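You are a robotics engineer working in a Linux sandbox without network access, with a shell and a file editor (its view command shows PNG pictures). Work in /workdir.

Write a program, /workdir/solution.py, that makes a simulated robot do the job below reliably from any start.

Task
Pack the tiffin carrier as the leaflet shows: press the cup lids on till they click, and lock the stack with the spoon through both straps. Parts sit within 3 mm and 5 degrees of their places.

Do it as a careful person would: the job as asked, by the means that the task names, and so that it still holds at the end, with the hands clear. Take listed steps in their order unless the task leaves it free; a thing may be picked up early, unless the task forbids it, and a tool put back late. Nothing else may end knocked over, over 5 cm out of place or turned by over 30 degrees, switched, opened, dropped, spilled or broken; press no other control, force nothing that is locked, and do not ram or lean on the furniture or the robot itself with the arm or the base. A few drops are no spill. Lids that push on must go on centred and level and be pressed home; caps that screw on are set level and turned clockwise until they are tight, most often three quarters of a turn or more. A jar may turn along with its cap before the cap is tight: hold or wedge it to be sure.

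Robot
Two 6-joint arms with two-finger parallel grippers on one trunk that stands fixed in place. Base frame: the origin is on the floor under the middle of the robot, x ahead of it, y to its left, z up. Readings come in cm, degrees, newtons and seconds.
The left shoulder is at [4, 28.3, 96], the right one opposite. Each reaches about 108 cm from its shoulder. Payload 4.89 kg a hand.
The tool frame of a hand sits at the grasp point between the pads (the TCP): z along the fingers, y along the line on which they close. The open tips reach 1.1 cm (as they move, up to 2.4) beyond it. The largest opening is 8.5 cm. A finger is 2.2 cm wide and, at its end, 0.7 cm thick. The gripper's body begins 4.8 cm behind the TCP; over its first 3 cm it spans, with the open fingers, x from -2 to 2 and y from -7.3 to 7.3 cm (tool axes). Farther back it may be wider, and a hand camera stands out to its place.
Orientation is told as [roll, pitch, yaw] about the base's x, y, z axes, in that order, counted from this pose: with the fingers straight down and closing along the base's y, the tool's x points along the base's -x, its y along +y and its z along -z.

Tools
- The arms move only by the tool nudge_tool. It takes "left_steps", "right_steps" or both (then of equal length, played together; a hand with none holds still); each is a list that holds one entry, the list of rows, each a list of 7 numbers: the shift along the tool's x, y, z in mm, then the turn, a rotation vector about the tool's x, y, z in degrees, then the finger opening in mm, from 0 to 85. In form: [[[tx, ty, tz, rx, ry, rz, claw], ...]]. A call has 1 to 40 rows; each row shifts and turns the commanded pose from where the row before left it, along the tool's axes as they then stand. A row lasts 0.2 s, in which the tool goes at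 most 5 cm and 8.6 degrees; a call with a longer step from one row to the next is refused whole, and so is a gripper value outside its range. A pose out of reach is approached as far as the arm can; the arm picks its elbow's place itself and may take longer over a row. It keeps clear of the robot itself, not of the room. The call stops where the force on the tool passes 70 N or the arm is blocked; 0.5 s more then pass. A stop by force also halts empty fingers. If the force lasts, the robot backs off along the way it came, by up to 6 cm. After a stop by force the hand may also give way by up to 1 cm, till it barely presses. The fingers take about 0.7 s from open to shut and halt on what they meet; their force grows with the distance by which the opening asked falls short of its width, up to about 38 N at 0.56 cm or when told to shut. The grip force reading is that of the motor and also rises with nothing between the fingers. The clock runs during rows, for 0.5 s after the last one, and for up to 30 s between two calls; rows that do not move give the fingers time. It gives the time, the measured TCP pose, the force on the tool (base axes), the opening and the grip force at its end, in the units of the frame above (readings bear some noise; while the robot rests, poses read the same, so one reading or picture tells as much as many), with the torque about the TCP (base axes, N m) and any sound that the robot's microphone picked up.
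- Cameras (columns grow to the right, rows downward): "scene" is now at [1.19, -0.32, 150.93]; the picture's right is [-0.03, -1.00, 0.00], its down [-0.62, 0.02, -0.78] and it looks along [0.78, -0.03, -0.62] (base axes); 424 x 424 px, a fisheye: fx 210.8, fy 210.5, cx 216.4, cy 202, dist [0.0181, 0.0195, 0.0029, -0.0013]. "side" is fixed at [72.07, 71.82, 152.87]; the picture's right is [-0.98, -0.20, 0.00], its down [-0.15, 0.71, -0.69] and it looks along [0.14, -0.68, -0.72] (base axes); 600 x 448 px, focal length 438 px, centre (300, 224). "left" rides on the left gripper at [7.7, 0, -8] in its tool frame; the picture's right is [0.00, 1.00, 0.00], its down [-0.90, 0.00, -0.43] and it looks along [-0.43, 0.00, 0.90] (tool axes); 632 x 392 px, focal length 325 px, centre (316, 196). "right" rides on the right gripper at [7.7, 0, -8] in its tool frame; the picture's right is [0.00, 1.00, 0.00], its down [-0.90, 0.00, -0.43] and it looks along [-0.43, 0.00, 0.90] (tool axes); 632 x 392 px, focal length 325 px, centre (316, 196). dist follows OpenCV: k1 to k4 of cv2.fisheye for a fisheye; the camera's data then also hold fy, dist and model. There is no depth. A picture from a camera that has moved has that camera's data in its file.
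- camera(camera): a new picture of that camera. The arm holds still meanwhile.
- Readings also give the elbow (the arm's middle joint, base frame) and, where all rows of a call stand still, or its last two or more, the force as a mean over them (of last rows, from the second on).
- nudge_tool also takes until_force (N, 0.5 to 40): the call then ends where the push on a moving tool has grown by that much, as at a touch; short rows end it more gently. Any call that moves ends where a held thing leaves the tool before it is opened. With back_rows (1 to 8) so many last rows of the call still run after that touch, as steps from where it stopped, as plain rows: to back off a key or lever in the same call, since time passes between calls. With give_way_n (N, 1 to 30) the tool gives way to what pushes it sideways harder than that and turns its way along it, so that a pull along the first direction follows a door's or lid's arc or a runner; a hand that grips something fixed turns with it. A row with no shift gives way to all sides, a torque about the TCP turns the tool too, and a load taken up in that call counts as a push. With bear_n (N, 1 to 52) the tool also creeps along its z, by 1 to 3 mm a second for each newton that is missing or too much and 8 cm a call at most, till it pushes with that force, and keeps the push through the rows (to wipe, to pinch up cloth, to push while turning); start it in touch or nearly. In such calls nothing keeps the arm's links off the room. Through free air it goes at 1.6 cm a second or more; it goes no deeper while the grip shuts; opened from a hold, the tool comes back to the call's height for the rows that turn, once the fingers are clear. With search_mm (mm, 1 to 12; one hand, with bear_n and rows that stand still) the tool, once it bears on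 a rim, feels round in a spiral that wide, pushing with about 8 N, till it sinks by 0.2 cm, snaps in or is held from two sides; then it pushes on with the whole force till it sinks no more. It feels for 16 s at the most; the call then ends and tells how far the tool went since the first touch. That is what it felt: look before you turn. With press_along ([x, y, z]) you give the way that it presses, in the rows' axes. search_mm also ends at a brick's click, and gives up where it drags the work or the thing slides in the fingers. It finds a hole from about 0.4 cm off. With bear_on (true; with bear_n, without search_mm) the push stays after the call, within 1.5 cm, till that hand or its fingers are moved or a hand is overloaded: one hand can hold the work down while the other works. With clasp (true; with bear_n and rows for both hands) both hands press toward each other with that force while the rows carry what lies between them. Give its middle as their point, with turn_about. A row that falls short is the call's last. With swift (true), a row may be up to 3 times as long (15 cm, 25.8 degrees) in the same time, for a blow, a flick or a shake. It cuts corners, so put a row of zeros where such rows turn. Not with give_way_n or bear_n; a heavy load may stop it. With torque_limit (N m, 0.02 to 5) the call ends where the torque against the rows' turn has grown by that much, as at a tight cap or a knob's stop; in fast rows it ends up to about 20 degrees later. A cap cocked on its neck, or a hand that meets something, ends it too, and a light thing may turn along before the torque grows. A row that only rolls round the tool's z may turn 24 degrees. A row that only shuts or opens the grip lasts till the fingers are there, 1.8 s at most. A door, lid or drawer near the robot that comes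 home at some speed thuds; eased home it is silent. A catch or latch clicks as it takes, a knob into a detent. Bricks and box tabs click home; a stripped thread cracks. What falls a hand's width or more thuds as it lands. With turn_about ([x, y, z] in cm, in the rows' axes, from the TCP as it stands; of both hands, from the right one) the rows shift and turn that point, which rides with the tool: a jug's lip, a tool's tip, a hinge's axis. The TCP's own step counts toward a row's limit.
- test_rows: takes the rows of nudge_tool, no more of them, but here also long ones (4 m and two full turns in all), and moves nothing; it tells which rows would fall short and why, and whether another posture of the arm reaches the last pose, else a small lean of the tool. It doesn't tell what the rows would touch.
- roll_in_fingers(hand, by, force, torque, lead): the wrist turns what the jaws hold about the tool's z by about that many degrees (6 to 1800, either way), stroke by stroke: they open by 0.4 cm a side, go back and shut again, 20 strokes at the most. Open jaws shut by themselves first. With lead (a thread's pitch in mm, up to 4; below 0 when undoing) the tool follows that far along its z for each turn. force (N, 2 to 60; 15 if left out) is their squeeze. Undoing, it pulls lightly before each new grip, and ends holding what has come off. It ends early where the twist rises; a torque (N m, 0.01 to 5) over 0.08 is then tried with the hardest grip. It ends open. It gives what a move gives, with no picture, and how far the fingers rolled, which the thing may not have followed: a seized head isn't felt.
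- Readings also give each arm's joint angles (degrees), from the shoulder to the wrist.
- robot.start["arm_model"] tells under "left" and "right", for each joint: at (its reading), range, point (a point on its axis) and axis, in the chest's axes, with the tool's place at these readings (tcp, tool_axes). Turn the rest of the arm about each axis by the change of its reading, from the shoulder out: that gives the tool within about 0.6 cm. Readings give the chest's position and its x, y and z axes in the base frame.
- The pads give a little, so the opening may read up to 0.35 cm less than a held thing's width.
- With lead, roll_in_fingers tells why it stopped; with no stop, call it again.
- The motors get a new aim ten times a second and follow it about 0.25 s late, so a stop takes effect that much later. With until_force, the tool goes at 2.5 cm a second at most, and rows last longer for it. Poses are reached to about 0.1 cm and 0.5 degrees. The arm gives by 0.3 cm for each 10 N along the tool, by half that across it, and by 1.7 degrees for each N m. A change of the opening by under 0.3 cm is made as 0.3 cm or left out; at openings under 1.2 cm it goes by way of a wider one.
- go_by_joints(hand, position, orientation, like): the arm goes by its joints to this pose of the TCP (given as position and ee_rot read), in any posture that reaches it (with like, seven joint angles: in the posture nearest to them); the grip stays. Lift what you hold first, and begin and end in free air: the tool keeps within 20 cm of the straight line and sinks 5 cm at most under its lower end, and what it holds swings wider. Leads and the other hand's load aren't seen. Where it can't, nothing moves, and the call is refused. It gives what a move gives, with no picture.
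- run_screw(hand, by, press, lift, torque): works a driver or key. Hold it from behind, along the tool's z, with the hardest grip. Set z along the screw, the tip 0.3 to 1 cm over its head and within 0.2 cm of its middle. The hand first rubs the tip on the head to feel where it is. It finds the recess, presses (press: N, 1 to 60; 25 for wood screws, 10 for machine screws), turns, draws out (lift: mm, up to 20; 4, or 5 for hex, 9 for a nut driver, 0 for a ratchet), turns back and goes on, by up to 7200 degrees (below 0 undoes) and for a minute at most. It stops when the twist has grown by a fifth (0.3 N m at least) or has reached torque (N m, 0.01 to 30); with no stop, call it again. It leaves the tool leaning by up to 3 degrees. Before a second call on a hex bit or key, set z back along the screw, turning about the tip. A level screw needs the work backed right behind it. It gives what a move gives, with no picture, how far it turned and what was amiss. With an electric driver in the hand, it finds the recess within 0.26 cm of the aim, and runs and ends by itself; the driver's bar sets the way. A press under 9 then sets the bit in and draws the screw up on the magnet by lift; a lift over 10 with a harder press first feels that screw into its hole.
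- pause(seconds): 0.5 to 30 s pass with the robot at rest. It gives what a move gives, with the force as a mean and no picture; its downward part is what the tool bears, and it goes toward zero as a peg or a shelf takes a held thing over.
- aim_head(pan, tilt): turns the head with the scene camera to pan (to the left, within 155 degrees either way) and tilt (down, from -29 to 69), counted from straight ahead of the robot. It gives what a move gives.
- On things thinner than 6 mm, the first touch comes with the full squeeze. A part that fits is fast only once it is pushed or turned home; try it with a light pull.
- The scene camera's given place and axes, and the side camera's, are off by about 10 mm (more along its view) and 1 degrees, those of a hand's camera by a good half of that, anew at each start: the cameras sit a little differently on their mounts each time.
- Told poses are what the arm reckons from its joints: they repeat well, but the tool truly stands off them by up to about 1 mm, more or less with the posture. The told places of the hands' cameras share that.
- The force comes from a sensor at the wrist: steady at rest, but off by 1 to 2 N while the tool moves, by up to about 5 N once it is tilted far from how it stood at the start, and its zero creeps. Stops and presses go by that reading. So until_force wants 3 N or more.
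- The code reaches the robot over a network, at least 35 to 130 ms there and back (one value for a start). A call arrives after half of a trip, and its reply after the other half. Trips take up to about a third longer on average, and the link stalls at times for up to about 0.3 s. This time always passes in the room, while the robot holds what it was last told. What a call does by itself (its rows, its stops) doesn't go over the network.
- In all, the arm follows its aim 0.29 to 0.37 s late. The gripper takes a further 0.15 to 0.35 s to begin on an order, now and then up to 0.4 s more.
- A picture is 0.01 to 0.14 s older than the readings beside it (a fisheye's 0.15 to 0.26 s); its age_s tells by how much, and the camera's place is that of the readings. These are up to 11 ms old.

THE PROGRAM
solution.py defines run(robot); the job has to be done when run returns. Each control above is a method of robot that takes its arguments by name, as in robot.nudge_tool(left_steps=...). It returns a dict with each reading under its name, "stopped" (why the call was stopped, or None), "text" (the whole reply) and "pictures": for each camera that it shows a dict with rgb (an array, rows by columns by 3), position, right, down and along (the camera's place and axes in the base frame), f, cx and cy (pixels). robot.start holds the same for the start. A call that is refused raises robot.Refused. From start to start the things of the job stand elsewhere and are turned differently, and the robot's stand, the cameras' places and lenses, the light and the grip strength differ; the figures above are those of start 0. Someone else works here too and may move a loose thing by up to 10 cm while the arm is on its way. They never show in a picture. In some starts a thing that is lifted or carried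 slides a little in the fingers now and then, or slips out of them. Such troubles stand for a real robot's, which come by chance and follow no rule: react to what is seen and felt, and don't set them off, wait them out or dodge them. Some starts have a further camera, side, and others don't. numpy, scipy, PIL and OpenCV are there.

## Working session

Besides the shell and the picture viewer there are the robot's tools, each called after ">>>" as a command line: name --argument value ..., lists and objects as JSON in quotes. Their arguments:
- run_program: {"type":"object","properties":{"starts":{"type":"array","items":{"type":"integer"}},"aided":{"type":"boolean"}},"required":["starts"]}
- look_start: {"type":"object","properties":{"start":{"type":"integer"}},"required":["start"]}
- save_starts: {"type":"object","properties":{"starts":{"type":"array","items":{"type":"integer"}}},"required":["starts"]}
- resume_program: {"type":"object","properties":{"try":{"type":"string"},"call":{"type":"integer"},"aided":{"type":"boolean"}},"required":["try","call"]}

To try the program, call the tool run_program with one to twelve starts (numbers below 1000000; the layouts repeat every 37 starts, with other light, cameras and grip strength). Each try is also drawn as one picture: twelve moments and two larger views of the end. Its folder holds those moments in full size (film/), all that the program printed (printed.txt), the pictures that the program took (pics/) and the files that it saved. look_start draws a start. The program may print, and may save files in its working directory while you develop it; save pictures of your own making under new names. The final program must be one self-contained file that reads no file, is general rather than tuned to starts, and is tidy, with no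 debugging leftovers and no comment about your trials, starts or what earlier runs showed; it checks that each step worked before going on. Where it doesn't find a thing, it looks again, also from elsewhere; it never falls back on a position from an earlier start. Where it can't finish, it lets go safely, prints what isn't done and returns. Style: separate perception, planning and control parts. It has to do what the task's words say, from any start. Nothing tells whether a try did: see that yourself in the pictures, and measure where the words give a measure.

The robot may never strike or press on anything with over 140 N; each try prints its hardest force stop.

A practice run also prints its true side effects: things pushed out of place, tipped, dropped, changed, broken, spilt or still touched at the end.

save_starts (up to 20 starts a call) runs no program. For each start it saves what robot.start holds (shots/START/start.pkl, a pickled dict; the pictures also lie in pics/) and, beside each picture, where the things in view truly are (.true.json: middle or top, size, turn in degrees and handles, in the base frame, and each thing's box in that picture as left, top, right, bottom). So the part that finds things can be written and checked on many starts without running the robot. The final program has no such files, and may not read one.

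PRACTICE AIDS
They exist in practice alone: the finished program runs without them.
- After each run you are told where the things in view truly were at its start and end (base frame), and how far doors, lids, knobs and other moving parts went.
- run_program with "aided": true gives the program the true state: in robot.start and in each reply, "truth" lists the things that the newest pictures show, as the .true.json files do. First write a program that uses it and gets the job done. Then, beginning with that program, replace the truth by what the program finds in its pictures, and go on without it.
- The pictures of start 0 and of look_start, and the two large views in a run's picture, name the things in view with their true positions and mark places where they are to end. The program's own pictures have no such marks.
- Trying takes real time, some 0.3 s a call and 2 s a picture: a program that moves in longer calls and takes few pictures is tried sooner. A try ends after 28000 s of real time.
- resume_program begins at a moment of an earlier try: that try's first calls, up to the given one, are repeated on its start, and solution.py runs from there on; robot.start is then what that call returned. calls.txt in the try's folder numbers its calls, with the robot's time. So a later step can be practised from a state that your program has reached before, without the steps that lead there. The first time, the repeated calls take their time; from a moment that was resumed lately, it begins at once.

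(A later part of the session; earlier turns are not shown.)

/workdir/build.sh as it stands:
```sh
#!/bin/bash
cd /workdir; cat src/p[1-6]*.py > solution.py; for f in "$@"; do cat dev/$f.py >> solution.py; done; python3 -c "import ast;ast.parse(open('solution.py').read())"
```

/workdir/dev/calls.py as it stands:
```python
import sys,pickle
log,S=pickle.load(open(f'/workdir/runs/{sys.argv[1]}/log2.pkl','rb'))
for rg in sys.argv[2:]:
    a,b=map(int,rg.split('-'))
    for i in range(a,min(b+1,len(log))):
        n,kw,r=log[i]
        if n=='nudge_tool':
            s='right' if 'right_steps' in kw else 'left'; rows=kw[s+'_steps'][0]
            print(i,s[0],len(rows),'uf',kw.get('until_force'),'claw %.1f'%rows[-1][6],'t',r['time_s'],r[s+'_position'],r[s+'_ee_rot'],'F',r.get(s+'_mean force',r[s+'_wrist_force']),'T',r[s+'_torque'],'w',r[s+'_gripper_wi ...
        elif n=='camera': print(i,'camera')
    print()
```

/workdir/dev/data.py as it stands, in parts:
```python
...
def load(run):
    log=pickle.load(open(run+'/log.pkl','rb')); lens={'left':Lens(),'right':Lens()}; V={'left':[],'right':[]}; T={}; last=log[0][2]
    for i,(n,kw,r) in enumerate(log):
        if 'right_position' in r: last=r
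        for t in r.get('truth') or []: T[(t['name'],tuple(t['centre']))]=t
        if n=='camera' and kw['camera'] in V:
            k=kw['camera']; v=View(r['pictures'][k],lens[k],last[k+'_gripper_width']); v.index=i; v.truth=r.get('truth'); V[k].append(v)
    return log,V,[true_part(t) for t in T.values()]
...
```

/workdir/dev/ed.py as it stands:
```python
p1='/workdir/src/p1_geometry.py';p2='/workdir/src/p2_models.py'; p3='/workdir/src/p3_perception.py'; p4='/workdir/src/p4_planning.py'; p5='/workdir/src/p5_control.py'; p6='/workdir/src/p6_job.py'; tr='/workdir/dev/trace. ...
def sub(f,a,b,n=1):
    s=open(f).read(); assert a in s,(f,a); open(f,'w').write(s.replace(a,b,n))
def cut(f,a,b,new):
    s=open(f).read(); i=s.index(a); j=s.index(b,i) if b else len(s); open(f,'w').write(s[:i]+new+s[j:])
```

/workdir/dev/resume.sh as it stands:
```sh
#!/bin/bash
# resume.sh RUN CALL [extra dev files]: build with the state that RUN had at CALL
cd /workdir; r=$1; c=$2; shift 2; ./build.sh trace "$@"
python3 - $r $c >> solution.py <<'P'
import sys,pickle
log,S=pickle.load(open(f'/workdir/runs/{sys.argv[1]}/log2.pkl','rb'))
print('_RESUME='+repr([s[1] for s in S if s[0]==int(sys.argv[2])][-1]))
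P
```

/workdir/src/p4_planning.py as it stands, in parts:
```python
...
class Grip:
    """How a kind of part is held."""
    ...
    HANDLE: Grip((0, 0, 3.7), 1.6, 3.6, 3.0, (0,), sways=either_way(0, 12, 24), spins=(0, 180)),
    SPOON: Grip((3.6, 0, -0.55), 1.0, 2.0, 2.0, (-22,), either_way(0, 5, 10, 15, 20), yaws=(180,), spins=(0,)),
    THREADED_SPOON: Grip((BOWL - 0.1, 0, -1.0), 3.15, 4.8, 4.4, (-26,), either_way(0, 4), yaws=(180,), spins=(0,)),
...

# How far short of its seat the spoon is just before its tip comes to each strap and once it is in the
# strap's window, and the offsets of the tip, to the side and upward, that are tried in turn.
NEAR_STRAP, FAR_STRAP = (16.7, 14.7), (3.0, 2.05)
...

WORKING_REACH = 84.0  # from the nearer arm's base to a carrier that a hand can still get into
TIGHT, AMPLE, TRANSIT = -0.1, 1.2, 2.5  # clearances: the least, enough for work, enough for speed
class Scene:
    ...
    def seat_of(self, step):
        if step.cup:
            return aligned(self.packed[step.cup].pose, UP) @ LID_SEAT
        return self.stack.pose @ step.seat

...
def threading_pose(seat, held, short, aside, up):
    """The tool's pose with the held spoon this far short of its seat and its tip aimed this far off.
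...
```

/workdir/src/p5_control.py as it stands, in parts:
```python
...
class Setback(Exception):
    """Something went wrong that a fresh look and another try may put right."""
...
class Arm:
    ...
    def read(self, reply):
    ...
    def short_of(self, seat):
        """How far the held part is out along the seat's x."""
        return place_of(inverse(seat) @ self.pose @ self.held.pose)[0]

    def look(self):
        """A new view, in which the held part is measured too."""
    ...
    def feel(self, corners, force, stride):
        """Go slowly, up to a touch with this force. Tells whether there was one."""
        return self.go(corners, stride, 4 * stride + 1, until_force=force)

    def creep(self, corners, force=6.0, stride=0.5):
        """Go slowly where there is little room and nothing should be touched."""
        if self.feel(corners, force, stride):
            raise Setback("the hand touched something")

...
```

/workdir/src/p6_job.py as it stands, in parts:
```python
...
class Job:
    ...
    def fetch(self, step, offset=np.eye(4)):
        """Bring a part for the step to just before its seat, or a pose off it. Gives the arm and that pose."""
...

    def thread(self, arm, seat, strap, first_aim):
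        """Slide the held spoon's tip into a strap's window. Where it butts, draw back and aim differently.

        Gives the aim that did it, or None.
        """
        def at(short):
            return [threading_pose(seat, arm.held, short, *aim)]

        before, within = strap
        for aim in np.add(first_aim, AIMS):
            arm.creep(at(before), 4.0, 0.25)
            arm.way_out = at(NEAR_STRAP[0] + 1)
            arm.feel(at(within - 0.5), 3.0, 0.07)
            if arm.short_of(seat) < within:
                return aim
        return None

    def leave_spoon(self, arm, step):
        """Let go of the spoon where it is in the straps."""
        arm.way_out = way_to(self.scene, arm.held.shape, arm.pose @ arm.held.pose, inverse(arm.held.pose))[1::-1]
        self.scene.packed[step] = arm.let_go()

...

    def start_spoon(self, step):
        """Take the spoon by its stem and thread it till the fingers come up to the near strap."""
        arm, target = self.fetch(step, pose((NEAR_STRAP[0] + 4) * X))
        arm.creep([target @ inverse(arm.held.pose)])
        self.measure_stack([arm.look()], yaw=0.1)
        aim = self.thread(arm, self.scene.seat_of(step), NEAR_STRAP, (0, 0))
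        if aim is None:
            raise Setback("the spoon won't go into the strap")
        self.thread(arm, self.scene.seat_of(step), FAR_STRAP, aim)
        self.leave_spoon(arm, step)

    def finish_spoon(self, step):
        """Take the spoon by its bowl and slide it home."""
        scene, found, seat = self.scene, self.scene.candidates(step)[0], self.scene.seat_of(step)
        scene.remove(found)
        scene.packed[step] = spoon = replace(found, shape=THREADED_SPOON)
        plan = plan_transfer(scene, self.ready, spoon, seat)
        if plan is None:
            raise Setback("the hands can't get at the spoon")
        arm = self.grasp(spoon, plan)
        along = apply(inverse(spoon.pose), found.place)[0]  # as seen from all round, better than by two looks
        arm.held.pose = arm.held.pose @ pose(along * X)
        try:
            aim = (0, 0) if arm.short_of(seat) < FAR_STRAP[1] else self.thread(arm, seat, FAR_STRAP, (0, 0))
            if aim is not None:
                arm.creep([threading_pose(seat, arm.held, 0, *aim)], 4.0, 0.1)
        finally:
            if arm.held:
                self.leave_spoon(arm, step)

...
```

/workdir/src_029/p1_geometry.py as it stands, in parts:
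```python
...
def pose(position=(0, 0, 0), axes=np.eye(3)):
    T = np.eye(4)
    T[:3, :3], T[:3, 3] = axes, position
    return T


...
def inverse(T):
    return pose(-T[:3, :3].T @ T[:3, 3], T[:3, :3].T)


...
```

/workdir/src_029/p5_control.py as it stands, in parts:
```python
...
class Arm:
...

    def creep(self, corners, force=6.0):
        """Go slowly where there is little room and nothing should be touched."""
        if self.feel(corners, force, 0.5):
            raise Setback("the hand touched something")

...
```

```bash
cd /workdir; tail -22 runs/031_start0/out.txt | cut -c1-170; cat > /tmp/e.py <<'E'
exec(open('/workdir/dev/ed.py').read())
cut(p6,"    def start_spoon(self, step):","    def finish_spoon(self, step):",'''    def start_spoon(self, step):
        """Take the spoon by its stem and thread it till the fingers touch the near strap."""
        arm, target = self.fetch(step, pose((NEAR_STRAP[0] + 1.5) * X))
        arm.creep([target @ inverse(arm.held.pose)])
        arm.look()
        seat = self.scene.seat_of(step)
        aim = self.thread(arm, seat, NEAR_STRAP, (0, 0))
        if aim is None:
            raise Setback("the spoon won't go into the strap")
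        self.thread(arm, seat, FAR_STRAP, aim)
        if arm.short_of(seat) < FAR_STRAP[1] - 1:
            raise Setback("the strap wasn't felt")
        self.leave_spoon(arm, step)

''')
sub(p6,"arm.feel(at(within - 0.5), 3.0, 0.07)","arm.feel(at(within - 1.3), 3.0, 0.07)")
E
python3 /tmp/e.py; dev/resume.sh 029_start0 584
```

```text
[520]    now missing [] spoon s0.79 tilt 0.2/0 err [ 0.02  0.03 -0.05] yaw 0.3
[520]   stock
[520] PICK spoon [103.22 -29.97  76.75] right slant 29 merit -0.08 t=537 sim=2323
[525]    follow 2 True spoon s0.82 tilt 0.0/0 err [0.02 0.05 0.  ] yaw 0.1 raw s0.83 z 76.85 t 0.1
[532]    held spoon s0.56 tilt 0.2/1 err [-0.01  0.03 -0.03] yaw 0.1 moved [ 0.04  0.08  0.   -0.   -0.    0.08]
[534]    held spoon s0.58 tilt 0.3/0 err [-0.04  0.03 -0.06] yaw -0.0 moved [ 0.    0.01  0.   -0.   -0.    0.08]
[534]    stack 1 stack s0.34 tilt 0.0/0 err [-0.05  0.05 -0.  ] yaw 0.9
[536]    thread hit True short 14.99 [ 0.04 -0.79 -0.09] F [-0.3 -0.3 -0.5]
[538]    thread hit False short 14.37 [ 0.08 -0.17 -0.17] F [-0.73 -0.57 -1.07]
[541]    thread hit True short 2.18 [ 0.08 -0.63  0.11] F [-1.3 -0.9 -1.3]
[543]    thread hit True short 2.16 [ 0.03 -0.61 -0.05] F [-1.3 -1.3 -1.4]
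[545]    thread hit True short 2.02 [ 0.   -0.46  0.01] F [-1.4  0.2 -0.5]
[556]    stack 3 stack s0.49 tilt 0.0/0 err [-0.06  0.04  0.1 ] yaw -0.0
[556]   SEAT spoon s0.54 off [2.02 0.09 0.13] tilt 3.7 yaw 0.9 misfit 6.74 true [ 2.03 -0.    0.12] 1
[556]   stock
[556] PICK threaded spoon [80.43 -9.75 91.06] right slant 26 merit 1.38 t=582 sim=2416
[561]    follow 2 True threaded spoon s0.63 tilt 3.8/1 err [ 0.04 -0.01  0.04] yaw 0.1 raw s0.63 z 91.04 t 3.8
[576]    stack 3 stack s0.49 tilt 0.0/0 err [-0.05  0.04  0.06] yaw 0.0
[576]   SEAT spoon s0.56 off [ 0.03 -0.08  0.04] tilt 0.2 yaw 0.1 misfit 0.28 true [ 0.03 -0.1   0.12] 0
[576]   stock
The carrier is packed and locked.
[579] END t=602 cpu=86 sim=2464
```

>>> resume_program --try "029_start0" --call 584 --aided true

```text
start 0: the program ran to its end; ended at 1535 s after 117 calls; force stops 0; side effects: none; picture: runs/032_start0/film.png
truly, at the start (base frame, cm): tiffin frame middle [86.4, -4.1, 83.2], turned 8.0 degrees; deep tiffin tin middle [80.3, 12.1, 78.6], turned -97.0 degrees; tiffin cover middle [81.2, 34.8, 76.6], turned -106.0 degrees; flatbread tin middle [98.2, 36.1, 77.4], turned -106.0 degrees; relish cup middle [76.0, -21.5, 77.1], turned 90.0 degrees; tiffin divider middle [94.4, -46.2, 77.4], turned 101.0 degrees; fried dumpling middle [90.9, -21.0, 77.4], turned 90.0 degrees; relish cup middle [76.0, -29.3, 77.1], turned 90.0 degrees; deep tiffin tin middle [97.1, 16.7, 78.6], turned 88.0 degrees; fried dumpling middle [87.6, -28.4, 77.4], turned -155.0 degrees; tiffin handle middle [97.5, -26.5, 79.1], turned -90.0 degrees; relish cup middle [76.0, -37.1, 77.1], turned 90.0 degrees; fried dumpling middle [90.9, -34.6, 77.4], turned 170.0 degrees; locking spoon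 middle [103.3, -30.0, 76.7], turned -90.0 degrees; relish cup lid middle [83.7, -21.5, 76.7], turned 90.0 degrees; relish cup lid middle [80.6, -46.3, 76.7], turned -54.0 degrees
truly, at the end (base frame, cm): tiffin frame middle [80.4, -5.5, 83.2], turned 90.0 degrees; deep tiffin tin middle [80.3, -5.5, 77.4], turned -173.0 degrees; tiffin cover middle [80.3, -5.6, 89.5], turned -81.0 degrees; flatbread tin middle [80.3, -5.5, 87.2], turned -142.0 degrees; deep tiffin tin middle [80.2, -5.5, 82.9], turned 99.0 degrees; tiffin handle middle [80.3, -5.4, 93.3], turned -90.0 degrees; locking spoon middle [80.3, -7.8, 90.9], turned -90.0 degrees
Setback: the hand touched something.
The carrier is packed and locked.
```

```bash
cd /workdir; head -34 runs/032_start0/out.txt | cut -c1-170
```

```text
[7]    stack 3 stack s0.50 tilt 0.0/0 err [-0.05 -0.02  0.11] yaw 0.3
[7]   stock
[7] PICK spoon [103.27 -29.89  76.8 ] right slant 29 merit -0.25 t=4 sim=1287
[12]    follow 2 True spoon s0.78 tilt 0.0/0 err [-0.01  0.1   0.  ] yaw 0.1 raw s0.79 z 76.83 t 0.2
[19]    held spoon s0.50 tilt 0.3/0 err [-0.    0.03 -0.06] yaw 0.5 moved [ 0.    0.14  0.   -0.   -0.   -0.17]
[21]    held spoon s0.55 tilt 0.2/0 err [ 0.02  0.08 -0.06] yaw 0.4 moved [-0.01  0.01  0.   -0.   -0.    0.14]
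[24]    thread hit False short 13.68 [ 0.04 -0.28  0.1 ] F [-1.14 -0.53 -2.02]
Setback: the hand touched something.
[30]    held spoon s0.70 tilt 0.4/1 err [ 0.01  0.15 -0.03] yaw 0.1 moved [-0.06  0.01  0.   -0.    0.   -0.19]
[33]    lowered -0.01 miss [-0.01 -0.01 -0.01] F [-1.   0.1 -0.9] w 1.05
[44]    stack 3 stack s0.51 tilt 0.0/0 err [-0.05 -0.03  0.1 ] yaw 0.5
[44] look over [ 79.77 -16.1   93.08] []
[56]    now missing [] spoon s0.78 tilt 0.6/0 err [-0.02  0.11  0.04] yaw 0.1
[56]   stock
[56] PICK spoon [103.28 -29.89  76.84] right slant 29 merit -0.03 t=56 sim=1395
[62]    follow 2 True spoon s0.83 tilt 0.0/0 err [-0.04  0.02  0.  ] yaw -0.3 raw s0.84 z 76.84 t 0.1
[69]    held spoon s0.58 tilt 0.3/1 err [-0.02  0.04 -0.08] yaw 0.4 moved [ 0.01  0.09  0.   -0.   -0.    0.29]
[71]    held spoon s0.55 tilt 0.3/0 err [ 0.04  0.   -0.01] yaw 0.2 moved [-0.01  0.01  0.   -0.   -0.    0.12]
[74]    thread hit False short 13.54 [ 0.08 -0.15 -0.23] F [-0.25 -1.05 -1.76]
[77]    thread hit True short 2.25 [-0.07 -1.5  -0.09] F [-1.1 -0.2 -1.5]
[79]    thread hit True short 2.04 [ 0.05 -1.28 -0.01] F [-1.  -0.9 -2.1]
[90]    stack 3 stack s0.50 tilt 0.0/0 err [-0.07 -0.01  0.16] yaw -0.0
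[90]   SEAT spoon s0.54 off [2.03 0.1  0.11] tilt 1.5 yaw 0.9 misfit 6.77 true [ 2.03 -0.    0.12] 1
[90]   stock
[90] PICK threaded spoon [80.43 -9.8  91.04] right slant 26 merit 1.38 t=100 sim=1475
[95]    follow 2 True threaded spoon s0.63 tilt 1.5/1 err [ 0.03 -0.04  0.04] yaw -0.0 raw s0.63 z 91.04 t 1.5
[100]    thread hit True short 2.30 [ 0.04 -1.54 -0.01] F [ 0.  -0.7 -3.2]
[102]    thread hit False short 0.83 [-0.01 -0.08 -0.04] F [-0.25 -0.75 -3.02]
[114]    stack 3 stack s0.52 tilt 0.0/0 err [-0.05 -0.    0.12] yaw -0.1
[114]   SEAT spoon s0.51 off [-0.06 -0.01  0.05] tilt 0.6 yaw 0.3 misfit 0.21 true [ 0.03 -0.1   0.12] 0
[114]   stock
The carrier is packed and locked.
[117] END t=135 cpu=3 sim=1535
```

```bash
cd /workdir; cat > /tmp/e.py <<'E'
exec(open('/workdir/dev/ed.py').read())
cut(p4,"# How far short of its seat the spoon is just before its tip comes","WORKING_REACH",'''# How far short of its seat the spoon is with its tip clear of the carrier, with its tip in the far strap,
# and when fingers on its stem are sure to have met the near strap.
LINED_UP, THROUGH, PAST_TOUCH = 17.5, 2.0, 1.0
# The offsets of its tip, to the side and upward, that are tried in turn where it butts.
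AIMS = [(aside, up) for aside in (0, 0.4, -0.4) for up in (0, 0.2, -0.2, 0.4, -0.4, 0.6, -0.6)]
WINDOW_PLAY = 0.15  # by which the stem is over its seat when it is in the middle of a strap's window

''')
sub(p4,"Grip((3.6, 0, -0.55)","Grip((3.75, 0, -0.3)")
cut(p6,"    def thread(self, arm, seat, strap, first_aim):","    def leave_spoon(",'''    def thread(self, arm, seat, end, enough):
        """Slide the held spoon till it is `end` short of its seat; tells how far short it stays.

        Where it butts before it is in far enough, it is drawn back and aimed a little differently.
        """
        def at(short):
            return [threading_pose(seat, arm.held, short, *aim)]

        aim, aims, obstacle, start = np.zeros(2), [], np.inf, arm.short_of(seat)
        while True:
            arm.feel(at(start), 4.0, 0.25)
            arm.way_out = at(LINED_UP)
            arm.feel(at(end), 3.0, 0.07)
            short = arm.short_of(seat)
            if short < obstacle - 1.2:
                obstacle, aims = short, list(aim + AIMS[1:])
            if short < enough or not aims:
                return short
            aim, start = aims.pop(0), obstacle + 1.1

''')
cut(p6,"    def start_spoon(self, step):","    def finish_spoon(self, step):",'''    def start_spoon(self, step):
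        """Take the spoon by its stem and thread it till the fingers touch the near strap."""
        arm, target = self.fetch(step, pose(LINED_UP * X))
        arm.creep([target @ inverse(arm.held.pose)])
        arm.look()
        if not PAST_TOUCH < self.thread(arm, self.scene.seat_of(step), PAST_TOUCH - 0.3, THROUGH) < THROUGH + 0.8:
            raise Setback("the spoon didn't go into the straps")
        self.leave_spoon(arm, step)

''')
sub(p6,'''            aim = (0, 0) if arm.short_of(seat) < FAR_STRAP[1] else self.thread(arm, seat, FAR_STRAP, (0, 0))
            if aim is not None:
                arm.creep([threading_pose(seat, arm.held, 0, *aim)], 4.0, 0.1)
''','''            self.thread(arm, seat, 0, PAST_TOUCH)
''')
sub(p5,'''    def creep(self, corners, force=6.0, stride=0.5):''','''    def creep(self, corners, force=6.0):''')
sub(p5,"if self.feel(corners, force, stride):\n            raise","if self.feel(corners, force, 0.5):\n            raise")
E
python3 /tmp/e.py; dev/resume.sh 029_start0 584
```

```text
(no output)
```

>>> resume_program --try "029_start0" --call 584 --aided true

```text
start 0: the program ran to its end; ended at 1654 s after 171 calls; force stops 0; side effects: none; picture: runs/033_start0/film.png
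truly, at the start (base frame, cm): tiffin frame middle [86.4, -4.1, 83.2], turned 8.0 degrees; deep tiffin tin middle [80.3, 12.1, 78.6], turned -97.0 degrees; tiffin cover middle [81.2, 34.8, 76.6], turned -106.0 degrees; flatbread tin middle [98.2, 36.1, 77.4], turned -106.0 degrees; relish cup middle [76.0, -21.5, 77.1], turned 90.0 degrees; tiffin divider middle [94.4, -46.2, 77.4], turned 101.0 degrees; fried dumpling middle [90.9, -21.0, 77.4], turned 90.0 degrees; relish cup middle [76.0, -29.3, 77.1], turned 90.0 degrees; deep tiffin tin middle [97.1, 16.7, 78.6], turned 88.0 degrees; fried dumpling middle [87.6, -28.4, 77.4], turned -155.0 degrees; tiffin handle middle [97.5, -26.5, 79.1], turned -90.0 degrees; relish cup middle [76.0, -37.1, 77.1], turned 90.0 degrees; fried dumpling middle [90.9, -34.6, 77.4], turned 170.0 degrees; locking spoon middle [103.3, -30.0, 76.7], turned -90.0 degrees; relish cup lid middle [83.7, -21.5, 76.7], turned 90.0 degrees; relish cup lid middle [80.6, -46.3, 76.7], turned -54.0 degrees
truly, at the end (base frame, cm): tiffin frame middle [78.6, -19.5, 84.0], turned 90.0 degrees; deep tiffin tin middle [78.8, -20.3, 78.3], turned -173.0 degrees; tiffin cover middle [78.8, -18.7, 90.3], turned -81.0 degrees; flatbread tin middle [78.8, -18.9, 88.0], turned -142.0 degrees; deep tiffin tin middle [78.8, -19.5, 83.7], turned 99.0 degrees; tiffin handle middle [78.3, -18.2, 93.9], turned -90.0 degrees; locking spoon middle [78.6, -26.0, 92.4], turned -76.0 degrees
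Setback: the spoon didn't go into the straps.
Setback: the spoon slipped out of the fingers.
Setback: the carrier isn't where it was.
Setback: the carrier can't be found.
Setback: the carrier can't be found.
Setback: the carrier can't be found.
Setback: the carrier can't be found.
Setback: the carrier can't be found.
Setback: the carrier can't be found.
Setback: the carrier can't be found.
Setback: the carrier can't be found.
Setback: the carrier can't be found.
Stopped: too many tries have failed. Not done: spoon
```

```bash
cd /workdir; head -34 runs/033_start0/out.txt | cut -c1-170;  dev/resume.sh 022_start6 590
```

```text
[7]    stack 3 stack s0.50 tilt 0.0/0 err [-0.05 -0.02  0.11] yaw 0.3
[7]   stock
[7] PICK spoon [103.27 -29.89  76.8 ] right slant 29 merit 0.05 t=4 sim=1287
[12]    follow 2 True spoon s0.80 tilt 0.0/0 err [-0.03  0.1   0.  ] yaw 0.0 raw s0.81 z 76.84 t 0.2
[19]    held spoon s0.59 tilt 0.2/0 err [-0.05 -0.03  0.03] yaw -0.0 moved [ 0.08  0.07  0.   -0.   -0.    0.07]
[21]    held spoon s0.54 tilt 0.3/0 err [-0.08 -0.03 -0.03] yaw 0.3 moved [-0.01  0.    0.   -0.   -0.    0.19]
[23]    thread hit True short 15.79 [  0.21 -15.08  -0.19] F [-1.7 -1.1 -2.2]
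[29]    thread hit True short 4.21 [ 0.29 -3.52 -0.64] F [-0.4  0.3 -0.4]
[31]    thread hit True short 5.03 [ 0.11 -4.31 -0.28] F [-0.9  1.2 -2.1]
[33]    thread hit True short 5.19 [ 0.05 -4.5  -0.08] F [-1.1 -1.3 -3.2]
[35]    thread hit True short 5.24 [ 0.04 -4.54 -0.01] F [-1.   0.1 -2.4]
[37]    thread hit True short 5.26 [ 0.03 -4.56 -0.07] F [-1.5 -0.9 -3. ]
[39]    thread hit True short 5.23 [ 0.03 -4.54  0.02] F [-1.4  0.1 -2.1]
[41]    thread hit True short 5.23 [-0.   -4.55 -0.1 ] F [-1.4 -0.6 -2.5]
[43]    thread hit True short 5.31 [ 0.06 -4.59 -0.02] F [-1.6 -0.2 -3. ]
[45]    thread hit True short 5.30 [ 0.02 -4.6  -0.02] F [-2.1 -0.8 -1.9]
[47]    thread hit True short 5.24 [ 0.01 -4.55  0.02] F [-2.5 -1.5 -3.8]
[49]    thread hit True short 5.27 [ 0.02 -4.56  0.01] F [-1.6 -0.4 -3.1]
[51]    thread hit True short 5.22 [ 0.06 -4.53 -0.02] F [-1.7 -2.1 -4. ]
[53]    thread hit True short 5.26 [ 0.03 -4.55  0.  ] F [-1.5  0.6 -1.8]
[55]    thread hit True short 5.26 [ 0.06 -4.62 -0.08] F [-0.7 -1.7 -3.2]
[57]    thread hit True short 5.24 [ 0.04 -4.56  0.05] F [-1.7 -0.5 -1.2]
[59]    thread hit True short 5.27 [-0.01 -4.56  0.05] F [-1.7 -0.4 -1.3]
[61]    thread hit True short 5.27 [ 0.03 -4.57  0.  ] F [ 0.  -1.  -1.7]
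[63]    thread hit True short 5.28 [ 0.07 -4.58 -0.05] F [-0.3 -0.7 -1.4]
[65]    thread hit True short 5.25 [ 0.01 -4.55 -0.04] F [-0.9  0.1 -1.8]
[67]    thread hit True short 5.28 [ 0.06 -4.56 -0.03] F [-0.4 -0.7 -2.5]
[69]    thread hit True short 5.22 [ 0.01 -4.58 -0.06] F [-1.  -0.3 -2.4]
Setback: the spoon didn't go into the straps.
Setback: the spoon slipped out of the fingers.
[78]    stack 3 stack s0.04 tilt 0.0 at [80.36 -5.68 73.77]
Setback: the carrier isn't where it was.
Setback: the carrier can't be found.
Setback: the carrier can't be found.
```

>>> resume_program --try "022_start6" --call 590 --aided true

```text
start 6: the program ran to its end; ended at 1846 s after 261 calls; force stops 0; side effects: none; picture: runs/034_start6/film.png
truly, at the start (base frame, cm): tiffin frame middle [75.9, -6.5, 83.2], turned -54.0 degrees; deep tiffin tin middle [69.5, 13.8, 78.6], turned 151.0 degrees; tiffin cover middle [65.5, 41.8, 76.6], turned -159.0 degrees; flatbread tin middle [83.3, 42.0, 77.4], turned -164.0 degrees; relish cup middle [64.9, -21.5, 77.1], turned 91.0 degrees; tiffin divider middle [83.9, -41.1, 77.4], turned 1.0 degrees; fried dumpling middle [79.8, -20.8, 77.4], turned 91.0 degrees; relish cup middle [65.0, -29.3, 77.1], turned 91.0 degrees; deep tiffin tin middle [85.6, 11.8, 78.3], turned -179.0 degrees; fried dumpling middle [79.9, -27.6, 77.4], turned 131.0 degrees; tiffin handle middle [86.5, -26.2, 79.1], turned -89.0 degrees; relish cup middle [70.7, -38.1, 77.1], turned 33.0 degrees; fried dumpling middle [80.0, -34.4, 77.4], turned 171.0 degrees; locking spoon middle [92.3, -29.6, 76.7], turned -89.0 degrees; relish cup lid middle [72.6, -21.4, 76.7], turned 91.0 degrees; relish cup lid middle [72.7, -29.2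, 76.7], turned 91.0 degrees
truly, at the end (base frame, cm): tiffin frame middle [69.2, -4.8, 83.2], turned -90.0 degrees; deep tiffin tin middle [69.0, -4.8, 77.4], turned 99.0 degrees; tiffin cover middle [69.0, -4.7, 89.5], turned 149.0 degrees; flatbread tin middle [69.0, -4.8, 87.2], turned 153.0 degrees; deep tiffin tin middle [69.1, -4.7, 82.9], turned 78.0 degrees; tiffin handle middle [69.1, -4.8, 93.3], turned -90.0 degrees; locking spoon middle [69.2, -7.7, 91.4], turned -90.0 degrees
Setback: the threaded spoon isn't where it was.
Stopped: the spoon can't be found. Not done: spoon
```

```bash
cd /workdir; head -34 runs/034_start6/out.txt | cut -c1-170
```

```text
[7]    stack 3 stack s0.53 tilt 0.0/0 err [-0.06  0.11  0.01] yaw 0.5
[7]   stock
[7] PICK spoon [ 92.36 -29.48  76.74] right slant 23 merit 0.66 t=4 sim=1341
[12]    follow 2 True spoon s0.65 tilt 0.0/0 err [ 0.02  0.04 -0.  ] yaw -0.2 raw s0.67 z 76.69 t 0.1
[19]    held spoon s0.50 tilt 0.1/0 err [ 0.    0.04 -0.1 ] yaw 0.5 moved [ 0.03  0.02  0.    0.    0.   -0.07]
[21]    held spoon s0.60 tilt 0.1/0 err [ 0.03  0.06 -0.1 ] yaw 0.2 moved [-0.01 -0.01  0.    0.   -0.    0.33]
[26]    thread hit True short 8.00 [ 0.05 -7.31 -0.71] F [ 1.2  0.1 -0.4]
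[29]    thread hit True short 4.41 [-0.01 -3.72 -0.27] F [ 0.8  0.8 -0.3]
[32]    thread hit True short 2.31 [ 0.07 -1.63 -0.17] F [ 0.4  0.8 -0.8]
[34]    thread hit True short 2.20 [ 0.   -1.49 -0.08] F [-0.2 -0.2 -1.6]
[36]    thread hit True short 2.21 [ 0.03 -1.51 -0.09] F [ 0.4 -0.4 -1.6]
[38]    thread hit True short 2.13 [ 0.   -1.42  0.02] F [ 0.3 -0.3 -1.5]
[40]    thread hit True short 2.21 [-0.01 -1.5   0.04] F [ 0.2 -0.2 -1.5]
[42]    thread hit True short 1.53 [ 0.   -0.83  0.04] F [ 0.3  0.2 -1.3]
[53]    stack 3 stack s0.53 tilt 0.0/0 err [-0.07  0.13  0.01] yaw 0.3
[53]   SEAT spoon s0.62 off [1.69 0.01 0.96] tilt 16.0 yaw 0.8 misfit 7.85 true [ 1.63 -0.1   1.02] 16
[53]   stock
[53] PICK threaded spoon [69.16 -8.63 91.89] right slant 26 merit 1.38 t=87 sim=1486
[58]    follow 2 True threaded spoon s0.62 tilt 16.2/16 err [ 0.05  0.31 -0.06] yaw 0.4 raw s0.62 z 91.84 t 16.2
[63]    thread hit True short 0.71 [ 0.05 -0.76 -0.44] F [-0.2 -1.2 -4.5]
[74]    stack 3 stack s0.53 tilt 0.0/0 err [-0.08  0.04  0.02] yaw 0.3
[74]   SEAT spoon s0.66 off [0.86 0.13 0.47] tilt 6.5 yaw -0.5 misfit 3.38 true [ 0.93 -0.    0.52] 6
[74]   stock
[74] PICK threaded spoon [69.26 -7.78 91.4 ] right slant 26 merit 1.38 t=107 sim=1527
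[79]    follow 2 True threaded spoon s0.56 tilt 6.8/6 err [ 0.06  0.27 -0.06] yaw 0.1 raw s0.56 z 91.34 t 6.8
[84]    thread hit True short 0.58 [ 0.03 -0.64 -0.5 ] F [ 0.3 -0.3 -2.6]
[95]    stack 3 stack s0.54 tilt 0.0/0 err [-0.09  0.12  0.03] yaw 0.2
[95]   SEAT spoon s0.62 off [0.66 0.1  0.5 ] tilt 7.3 yaw 0.2 misfit 3.55 true [ 0.63 -0.    0.62] 6
[95]   stock
[95] PICK threaded spoon [69.21 -7.61 91.43] right slant 26 merit 1.38 t=126 sim=1565
[100]    follow 1 False threaded spoon s0.53 tilt 7.4/6 err [-0.02  0.22 -0.09] yaw 0.8 raw s0.48 z 91.40 t 7.6
Setback: the threaded spoon isn't where it was.
[108]    stack 3 stack s0.50 tilt 0.0/0 err [-0.12  0.12  0.02] yaw 0.3
[108] look over [ 69.02 -17.5   95.1 ] ['spoon']
```

```bash
cd /workdir; python3 dev/calls.py 034_start6 21-32 | cut -c1-170; python3 dev/calls.py 033_start0 22-31 | cut -c1-170; python3 dev/calls.py 033_start0 69-72 | cut -c1-230; python3 - <<'E'
import pickle,numpy as np
np.set_printoptions(precision=3,suppress=True,linewidth=200)
log,S=pickle.load(open('/workdir/runs/034_start6/log2.pkl','rb'))
for i in (23,24): 
    r=np.array(log[i][1]['right_steps'][0]); print(r[0],r[:,:6].sum(0))
print(log[24][2]['text'][:600])
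E
```

```text
21 camera
22 r 3 uf 4.0 claw 0.0 t 1366.1 [69.17, -29.2, 93.36] [-5.4, -22.1, 92.9] F [-0.07, 0.44, -1.36] T [0.03, -0.04, 0.01] w 1.01 gf 31.6  
23 r 40 uf 3.0 claw 0.0 t 1374.8 [69.12, -26.52, 93.07] [-5.4, -22.1, 92.9] F [0.3, 0.0, -1.6] T [0.08, -0.01, 0.02] w 1.01 gf 31.7  
24 r 40 uf 3.0 claw 0.0 t 1383.5 [69.1, -23.83, 92.92] [-5.4, -22.3, 92.8] F [1.3, -0.4, -1.0] T [0.2, -0.03, -0.11] w 1.01 gf 31.7  
25 r 40 uf 3.0 claw 0.0 t 1392.2 [69.13, -21.14, 92.75] [-5.4, -22.3, 92.9] F [0.2, 0.1, -1.2] T [0.16, -0.04, -0.03] w 1.01 gf 31.4  
26 r 40 uf 3.0 claw 0.0 t 1397.6 [69.08, -19.72, 92.64] [-5.4, -22.3, 92.8] F [1.2, 0.1, -0.4] T [0.14, -0.01, -0.07] w 1.01 gf 31.9 in row 24 (right hand): the force on 
27 r 8 uf 4.0 claw 0.0 t 1399.8 [69.1, -20.85, 93.18] [-5.4, -22.0, 92.9] F [0.66, 1.29, -2.74] T [-0.17, 0.04, -0.01] w 1.01 gf 31.4  
28 r 40 uf 3.0 claw 0.0 t 1408.5 [69.03, -18.22, 93.05] [-5.7, -23.0, 93.0] F [0.9, 0.1, -1.4] T [0.06, -0.03, -0.06] w 1.01 gf 31.8  
29 r 40 uf 3.0 claw 0.0 t 1415.7 [69.02, -16.16, 93.03] [-5.7, -23.1, 93.0] F [0.8, 0.8, -0.3] T [0.1, 0.04, 0.01] w 1.01 gf 31.8 in row 33 (right hand): the force on the
30 r 7 uf 4.0 claw 0.0 t 1417.7 [69.07, -17.33, 93.13] [-5.4, -23.9, 92.9] F [0.31, 1.26, -2.53] T [-0.05, -0.02, -0.04] w 1.01 gf 31.3  
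31 r 40 uf 3.0 claw 0.0 t 1426.5 [69.04, -14.65, 93.08] [-5.4, -24.0, 92.9] F [0.7, 0.4, -1.3] T [0.05, 0.04, 0.03] w 1.01 gf 32.0  
32 r 32 uf 3.0 claw 0.0 t 1429.2 [69.1, -14.1, 93.09] [-5.4, -24.1, 92.9] F [0.4, 0.8, -0.8] T [0.05, 0.05, 0.02] w 1.01 gf 32.0 in row 11 (right hand): the force on the 

22 r 3 uf 4.0 claw 0.0 t 1312.5 [79.83, -29.88, 93.21] [-21.8, -20.2, 98.5] F [-0.94, -0.11, -1.17] T [0.06, -0.19, -0.04] w 1.05 gf 37.5  
23 r 40 uf 3.0 claw 0.0 t 1319.0 [79.86, -28.13, 93.07] [-21.8, -20.2, 98.5] F [-1.7, -1.1, -2.2] T [0.18, -0.33, -0.06] w 1.05 gf 37.7 in row 29 (right hand): the force 
24 r 7 uf 4.0 claw 0.0 t 1321.2 [79.76, -29.28, 93.24] [-21.5, -21.7, 98.4] F [-0.93, 0.56, -2.23] T [0.04, -0.23, -0.08] w 1.05 gf 38.2  
25 r 40 uf 3.0 claw 0.0 t 1329.9 [79.79, -26.64, 93.02] [-21.5, -21.7, 98.4] F [-0.4, -0.5, -2.1] T [0.21, -0.17, 0.01] w 1.05 gf 38.1  
26 r 40 uf 3.0 claw 0.0 t 1338.7 [79.85, -23.93, 92.91] [-21.5, -21.7, 98.4] F [-1.5, -0.5, -1.8] T [0.21, -0.3, -0.04] w 1.05 gf 37.7  
27 r 40 uf 3.0 claw 0.0 t 1347.4 [79.86, -21.28, 92.83] [-21.5, -21.7, 98.4] F [-0.8, -0.7, -1.6] T [0.25, -0.19, 0.02] w 1.05 gf 37.6  
28 r 40 uf 3.0 claw 0.0 t 1356.1 [79.9, -18.6, 92.61] [-21.5, -21.8, 98.4] F [-0.2, -0.9, 0.0] T [0.27, -0.18, 0.02] w 1.05 gf 37.9  
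29 r 40 uf 3.0 claw 0.0 t 1363.1 [79.94, -16.6, 92.58] [-21.5, -21.7, 98.4] F [-0.4, 0.3, -0.4] T [0.26, -0.23, 0.0] w 1.05 gf 38.0 in row 32 (right hand): the force on t
30 r 8 uf 4.0 claw 0.0 t 1365.0 [79.77, -17.6, 92.86] [-21.7, -21.8, 98.4] F [-2.5, -2.9, -0.3] T [0.05, -0.28, 0.01] w 0.93 gf 37.6 in row 6 (right hand): the force on t
31 r 40 uf 3.0 claw 0.0 t 1366.7 [79.76, -17.42, 92.9] [-22.0, -21.7, 98.4] F [-0.9, 1.2, -2.1] T [0.08, -0.27, 0.0] w 0.93 gf 37.3 in row 5 (right hand): the force on th

69 r 40 uf 3.0 claw 0.0 t 1425.6 [79.74, -17.58, 93.28] [-21.3, -20.2, 100.5] F [-1.0, -0.3, -2.4] T [0.1, -0.35, 0.05] w 0.93 gf 38.5 in row 4 (right hand): the force on the tool changed by as muc 
70 r 27 uf 9.0 claw 0.0 t 1432.0 [79.79, -29.63, 93.3] [-21.1, -19.0, 100.4] F [-1.23, 5.13, -6.37] T [0.3, -0.29, 0.15] w 0.93 gf 37.6  
71 r 3 uf None claw 0.0 t 1433.5 [79.76, -29.81, 96.05] [-21.3, -18.6, 100.3] F [-0.69, 1.43, -7.95] T [0.06, -0.38, 0.01] w 0.84 gf 37.9  
72 r 4 uf None claw 85.0 t 1435.7 [79.76, -29.72, 100.5] [-21.3, -18.3, 100.3] F [-0.29, 0.03, -2.23] T [0.13, -0.17, -0.02] w 8.52 gf 0.1  

[-0.648 -0.004  0.265  0.001  0.001  0.     0.   ] [-25.906  -0.174  10.601   0.024   0.037   0.016]
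[-0.648 -0.004  0.265  0.001  0.001  0.     0.   ] [-25.913  -0.162  10.584   0.024   0.037   0.016]
time_s: 1383.5
left_position: [42.03, 40.05, 107.85]
left_ee_rot: [-0.2, -0.2, 0.2]
left_wrist_force: [0.5, 0.1, -0.2]
left_torque: [0.0, 0.07, 0.02]
left_gripper_width: 8.53
left_grip_force: 0.1
left_joint angles: [-18.9, -21.6, 0.0, 116.7, 95.2, 89.7, -18.7]
left_elbow: [-8.5, 36.3, 135.5]
right_position: [69.1, -23.83, 92.92]
right_ee_rot: [-5.4, -22.3, 92.8]
right_wrist_force: [1.3, -0.4, -1.0]
right_torque: [0.2, -0.03, -0.11]
right_gripper_width: 1.01
right_grip_force: 31.7
right_joint angles: [-4.2, 23.4, 0.0, 97.8, 124.2, 67.2, -95.3]
right_elbow: [22.89, -42.49, 135.0]
right joints al
```

```bash
cd /workdir; wc -l src/*; cat build.sh; cat dev/resume.sh; cat src/p5_control.py
```

```text
  119 src/p1_geometry.py
  344 src/p2_models.py
  444 src/p3_perception.py
  418 src/p4_planning.py
  156 src/p5_control.py
  449 src/p6_job.py
 1930 total
#!/bin/bash
cd /workdir; cat src/p[1-6]*.py > solution.py; for f in "$@"; do cat dev/$f.py >> solution.py; done; python3 -c "import ast;ast.parse(open('solution.py').read())"
#!/bin/bash
# resume.sh RUN CALL [extra dev files]: build with the state that RUN had at CALL
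cd /workdir; r=$1; c=$2; shift 2; ./build.sh trace "$@"
python3 - $r $c >> solution.py <<'P'
import sys,pickle
log,S=pickle.load(open(f'/workdir/runs/{sys.argv[1]}/log2.pkl','rb'))
print('_RESUME='+repr([s[1] for s in S if s[0]==int(sys.argv[2])][-1]))
P


# ======================================================================================
# Control
# ======================================================================================

class Setback(Exception):
    """Something went wrong that a fresh look and another try may put right."""


class NoWay(Setback):
    """The arm can't get to where it should go."""


class Arm:
    """One arm with its hand and camera. Poses are in the frame in which its pictures are told."""

    def __init__(self, robot, side):
        self.robot, self.side, self.lens = robot, side, Lens()
        self.claw = WIDE_OPEN  # the opening asked for
        self.held = None  # the part between the fingers, with its pose in the tool frame
        self.least_width = 0.0  # below which the fingers have lost it
        self.way_out = []  # poses that lead back into free air
        self.bias = np.zeros(3)  # of the tool's reading against the camera's
        self.heard = ""
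        self.read(robot.start)

    def read(self, reply):
        def own(name):
            return reply[f"{self.side}_{name}"]

        axes = Rotation.from_euler("xyz", own("ee_rot"), degrees=True).as_matrix() @ FINGERS_DOWN
        self.pose, self.width = pose(own("position") - self.bias, axes), own("gripper_width")
        self.force = np.array(reply.get(f"{self.side}_mean force", own("wrist_force")))
        self.heard += str(reply.get("heard", ""))

    @property
    def place(self):
        return place_of(self.pose)

    def short_of(self, seat):
        """How far the held part is out along the seat's x."""
        return place_of(inverse(seat) @ self.pose @ self.held.pose)[0]

    def look(self):
        """A new view, in which the held part is measured too."""
        view = View(self.robot.camera(camera=self.side)["pictures"][self.side], self.lens, self.width)
        self.bias += self.place - place_of(view.tool)
        self.pose = view.tool
        if self.held:
            view.held = seen_in_hand(self.held, view)
            self.held.pose = inverse(view.tool) @ view.held.pose
        return view

    def send(self, rows, **options):
        """Run rows of six numbers at the present opening. Gives the reason if they were cut short."""
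        rows = [[*map(float, row * [10, 10, 10, 1, 1, 1]), 10.0 * self.claw] for row in rows]
        for first in range(0, len(rows), 40):
            reply = self.robot.nudge_tool(**{f"{self.side}_steps": [rows[first:first + 40]]}, **options)
            self.read(reply)
            if self.held and self.width < self.least_width:
                name, self.held = self.held.shape.name, None
                raise Setback(f"the {name} slipped out of the fingers")
            if reply["stopped"]:
                return reply["stopped"]
        return ""

    def go(self, corners, stride, turn, **options):
        """Go along straight legs. Tells whether a touch ended it.

        A soft part is at times reported lost while it is still held, so that alone ends nothing.
        """
        for corner in corners:
            for _ in range(8):
                poses = path_through(self.side, [self.pose, corner], stride, turn)
                rows = [step_of(inverse(a) @ b) for a, b in zip(poses, poses[1:])]
                stop = self.send([*rows, np.zeros(6), np.zeros(6)], **options)
                if "left the tool" not in stop:
                    break
            if stop:
                return True
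        return False

    def move(self, corners):
        """Go briskly through free air."""
        if self.go(corners, 3.0 if self.held else 4.5, 8.3) or norm(self.place - place_of(corners[-1])) > 1:
            raise NoWay("the arm was held up on its way")

    def feel(self, corners, force, stride):
        """Go slowly, up to a touch with this force. Tells whether there was one."""
        return self.go(corners, stride, 4 * stride + 1, until_force=force)

    def creep(self, corners, force=6.0):
        """Go slowly where there is little room and nothing should be touched."""
        if self.feel(corners, force, 0.5):
            raise Setback("the hand touched something")

    def wait(self, rows=3):
        self.send([np.zeros(6)] * rows)

    def set_claw(self, opening):
        if opening != self.claw:
            self.claw = opening
            self.wait(1)

    def take_hold(self, part, grip, grasp):
        """Close the fingers, gently if the part is soft, and check that it is between them."""
        opening = self.claw
        if grip.squeeze:
            for margin in (0.68, 0.34):
                self.set_claw(grip.squeeze + margin)
        self.set_claw(grip.squeeze)
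        self.wait(2)
        if abs(self.width - grip.width) > 0.25:
            self.set_claw(opening)
            raise Setback(f"the fingers didn't close on the {part.shape.name}")
        self.held, self.least_width = replace(part, pose=inverse(grasp)), self.width - 0.2

    def let_go(self):
        """Gives the part that was held, at the pose where it was let go."""
        part, self.held = replace(self.held, pose=self.pose @ self.held.pose), None
        self.set_claw(GRIPS[part.shape].release)
        self.wait(2)
        return part

    def lower(self, goal, rim=0.0):
        """Feel the held part down, with care at the height of a rim that it may catch on.

        Tells how far above the goal it came to rest.
        """
        def height():
            return self.place[2] - place_of(goal)[2]

        quick, slow, free = (5.0, 0.4), (4.0, 0.08), self.force[2]
        stages = [(height(), *quick), *([(rim + 0.4, *quick), (rim - 0.5, *slow)] if rim else []), (0.9, *quick),
                  (0.0, 3.0, 0.08) if self.held.shape is DUMPLING else (-0.5, *slow)]
        for level, force, stride in stages:
            if level <= height():
                if self.feel([shifted(goal, level * UP)], force, stride) or self.force[2] > free + 1.5:
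                    break
        return height()

    def press_till_snap(self):
        """Push straight down, harder each time. Tells whether a snap was heard."""
        for force in (22.0, 28.0, 34.0):
            self.feel([shifted(self.pose, -1.9 * UP)], force, 0.05)
            if "snap" in self.heard:
                return True
        return False

    def withdraw(self):
        """Back out into free air the way the hand came."""
        while self.way_out:
            if place_of(self.way_out[0])[2] > self.place[2] - 0.5:
                self.creep(self.way_out[:1], force=9.0)
            self.way_out.pop(0)
```

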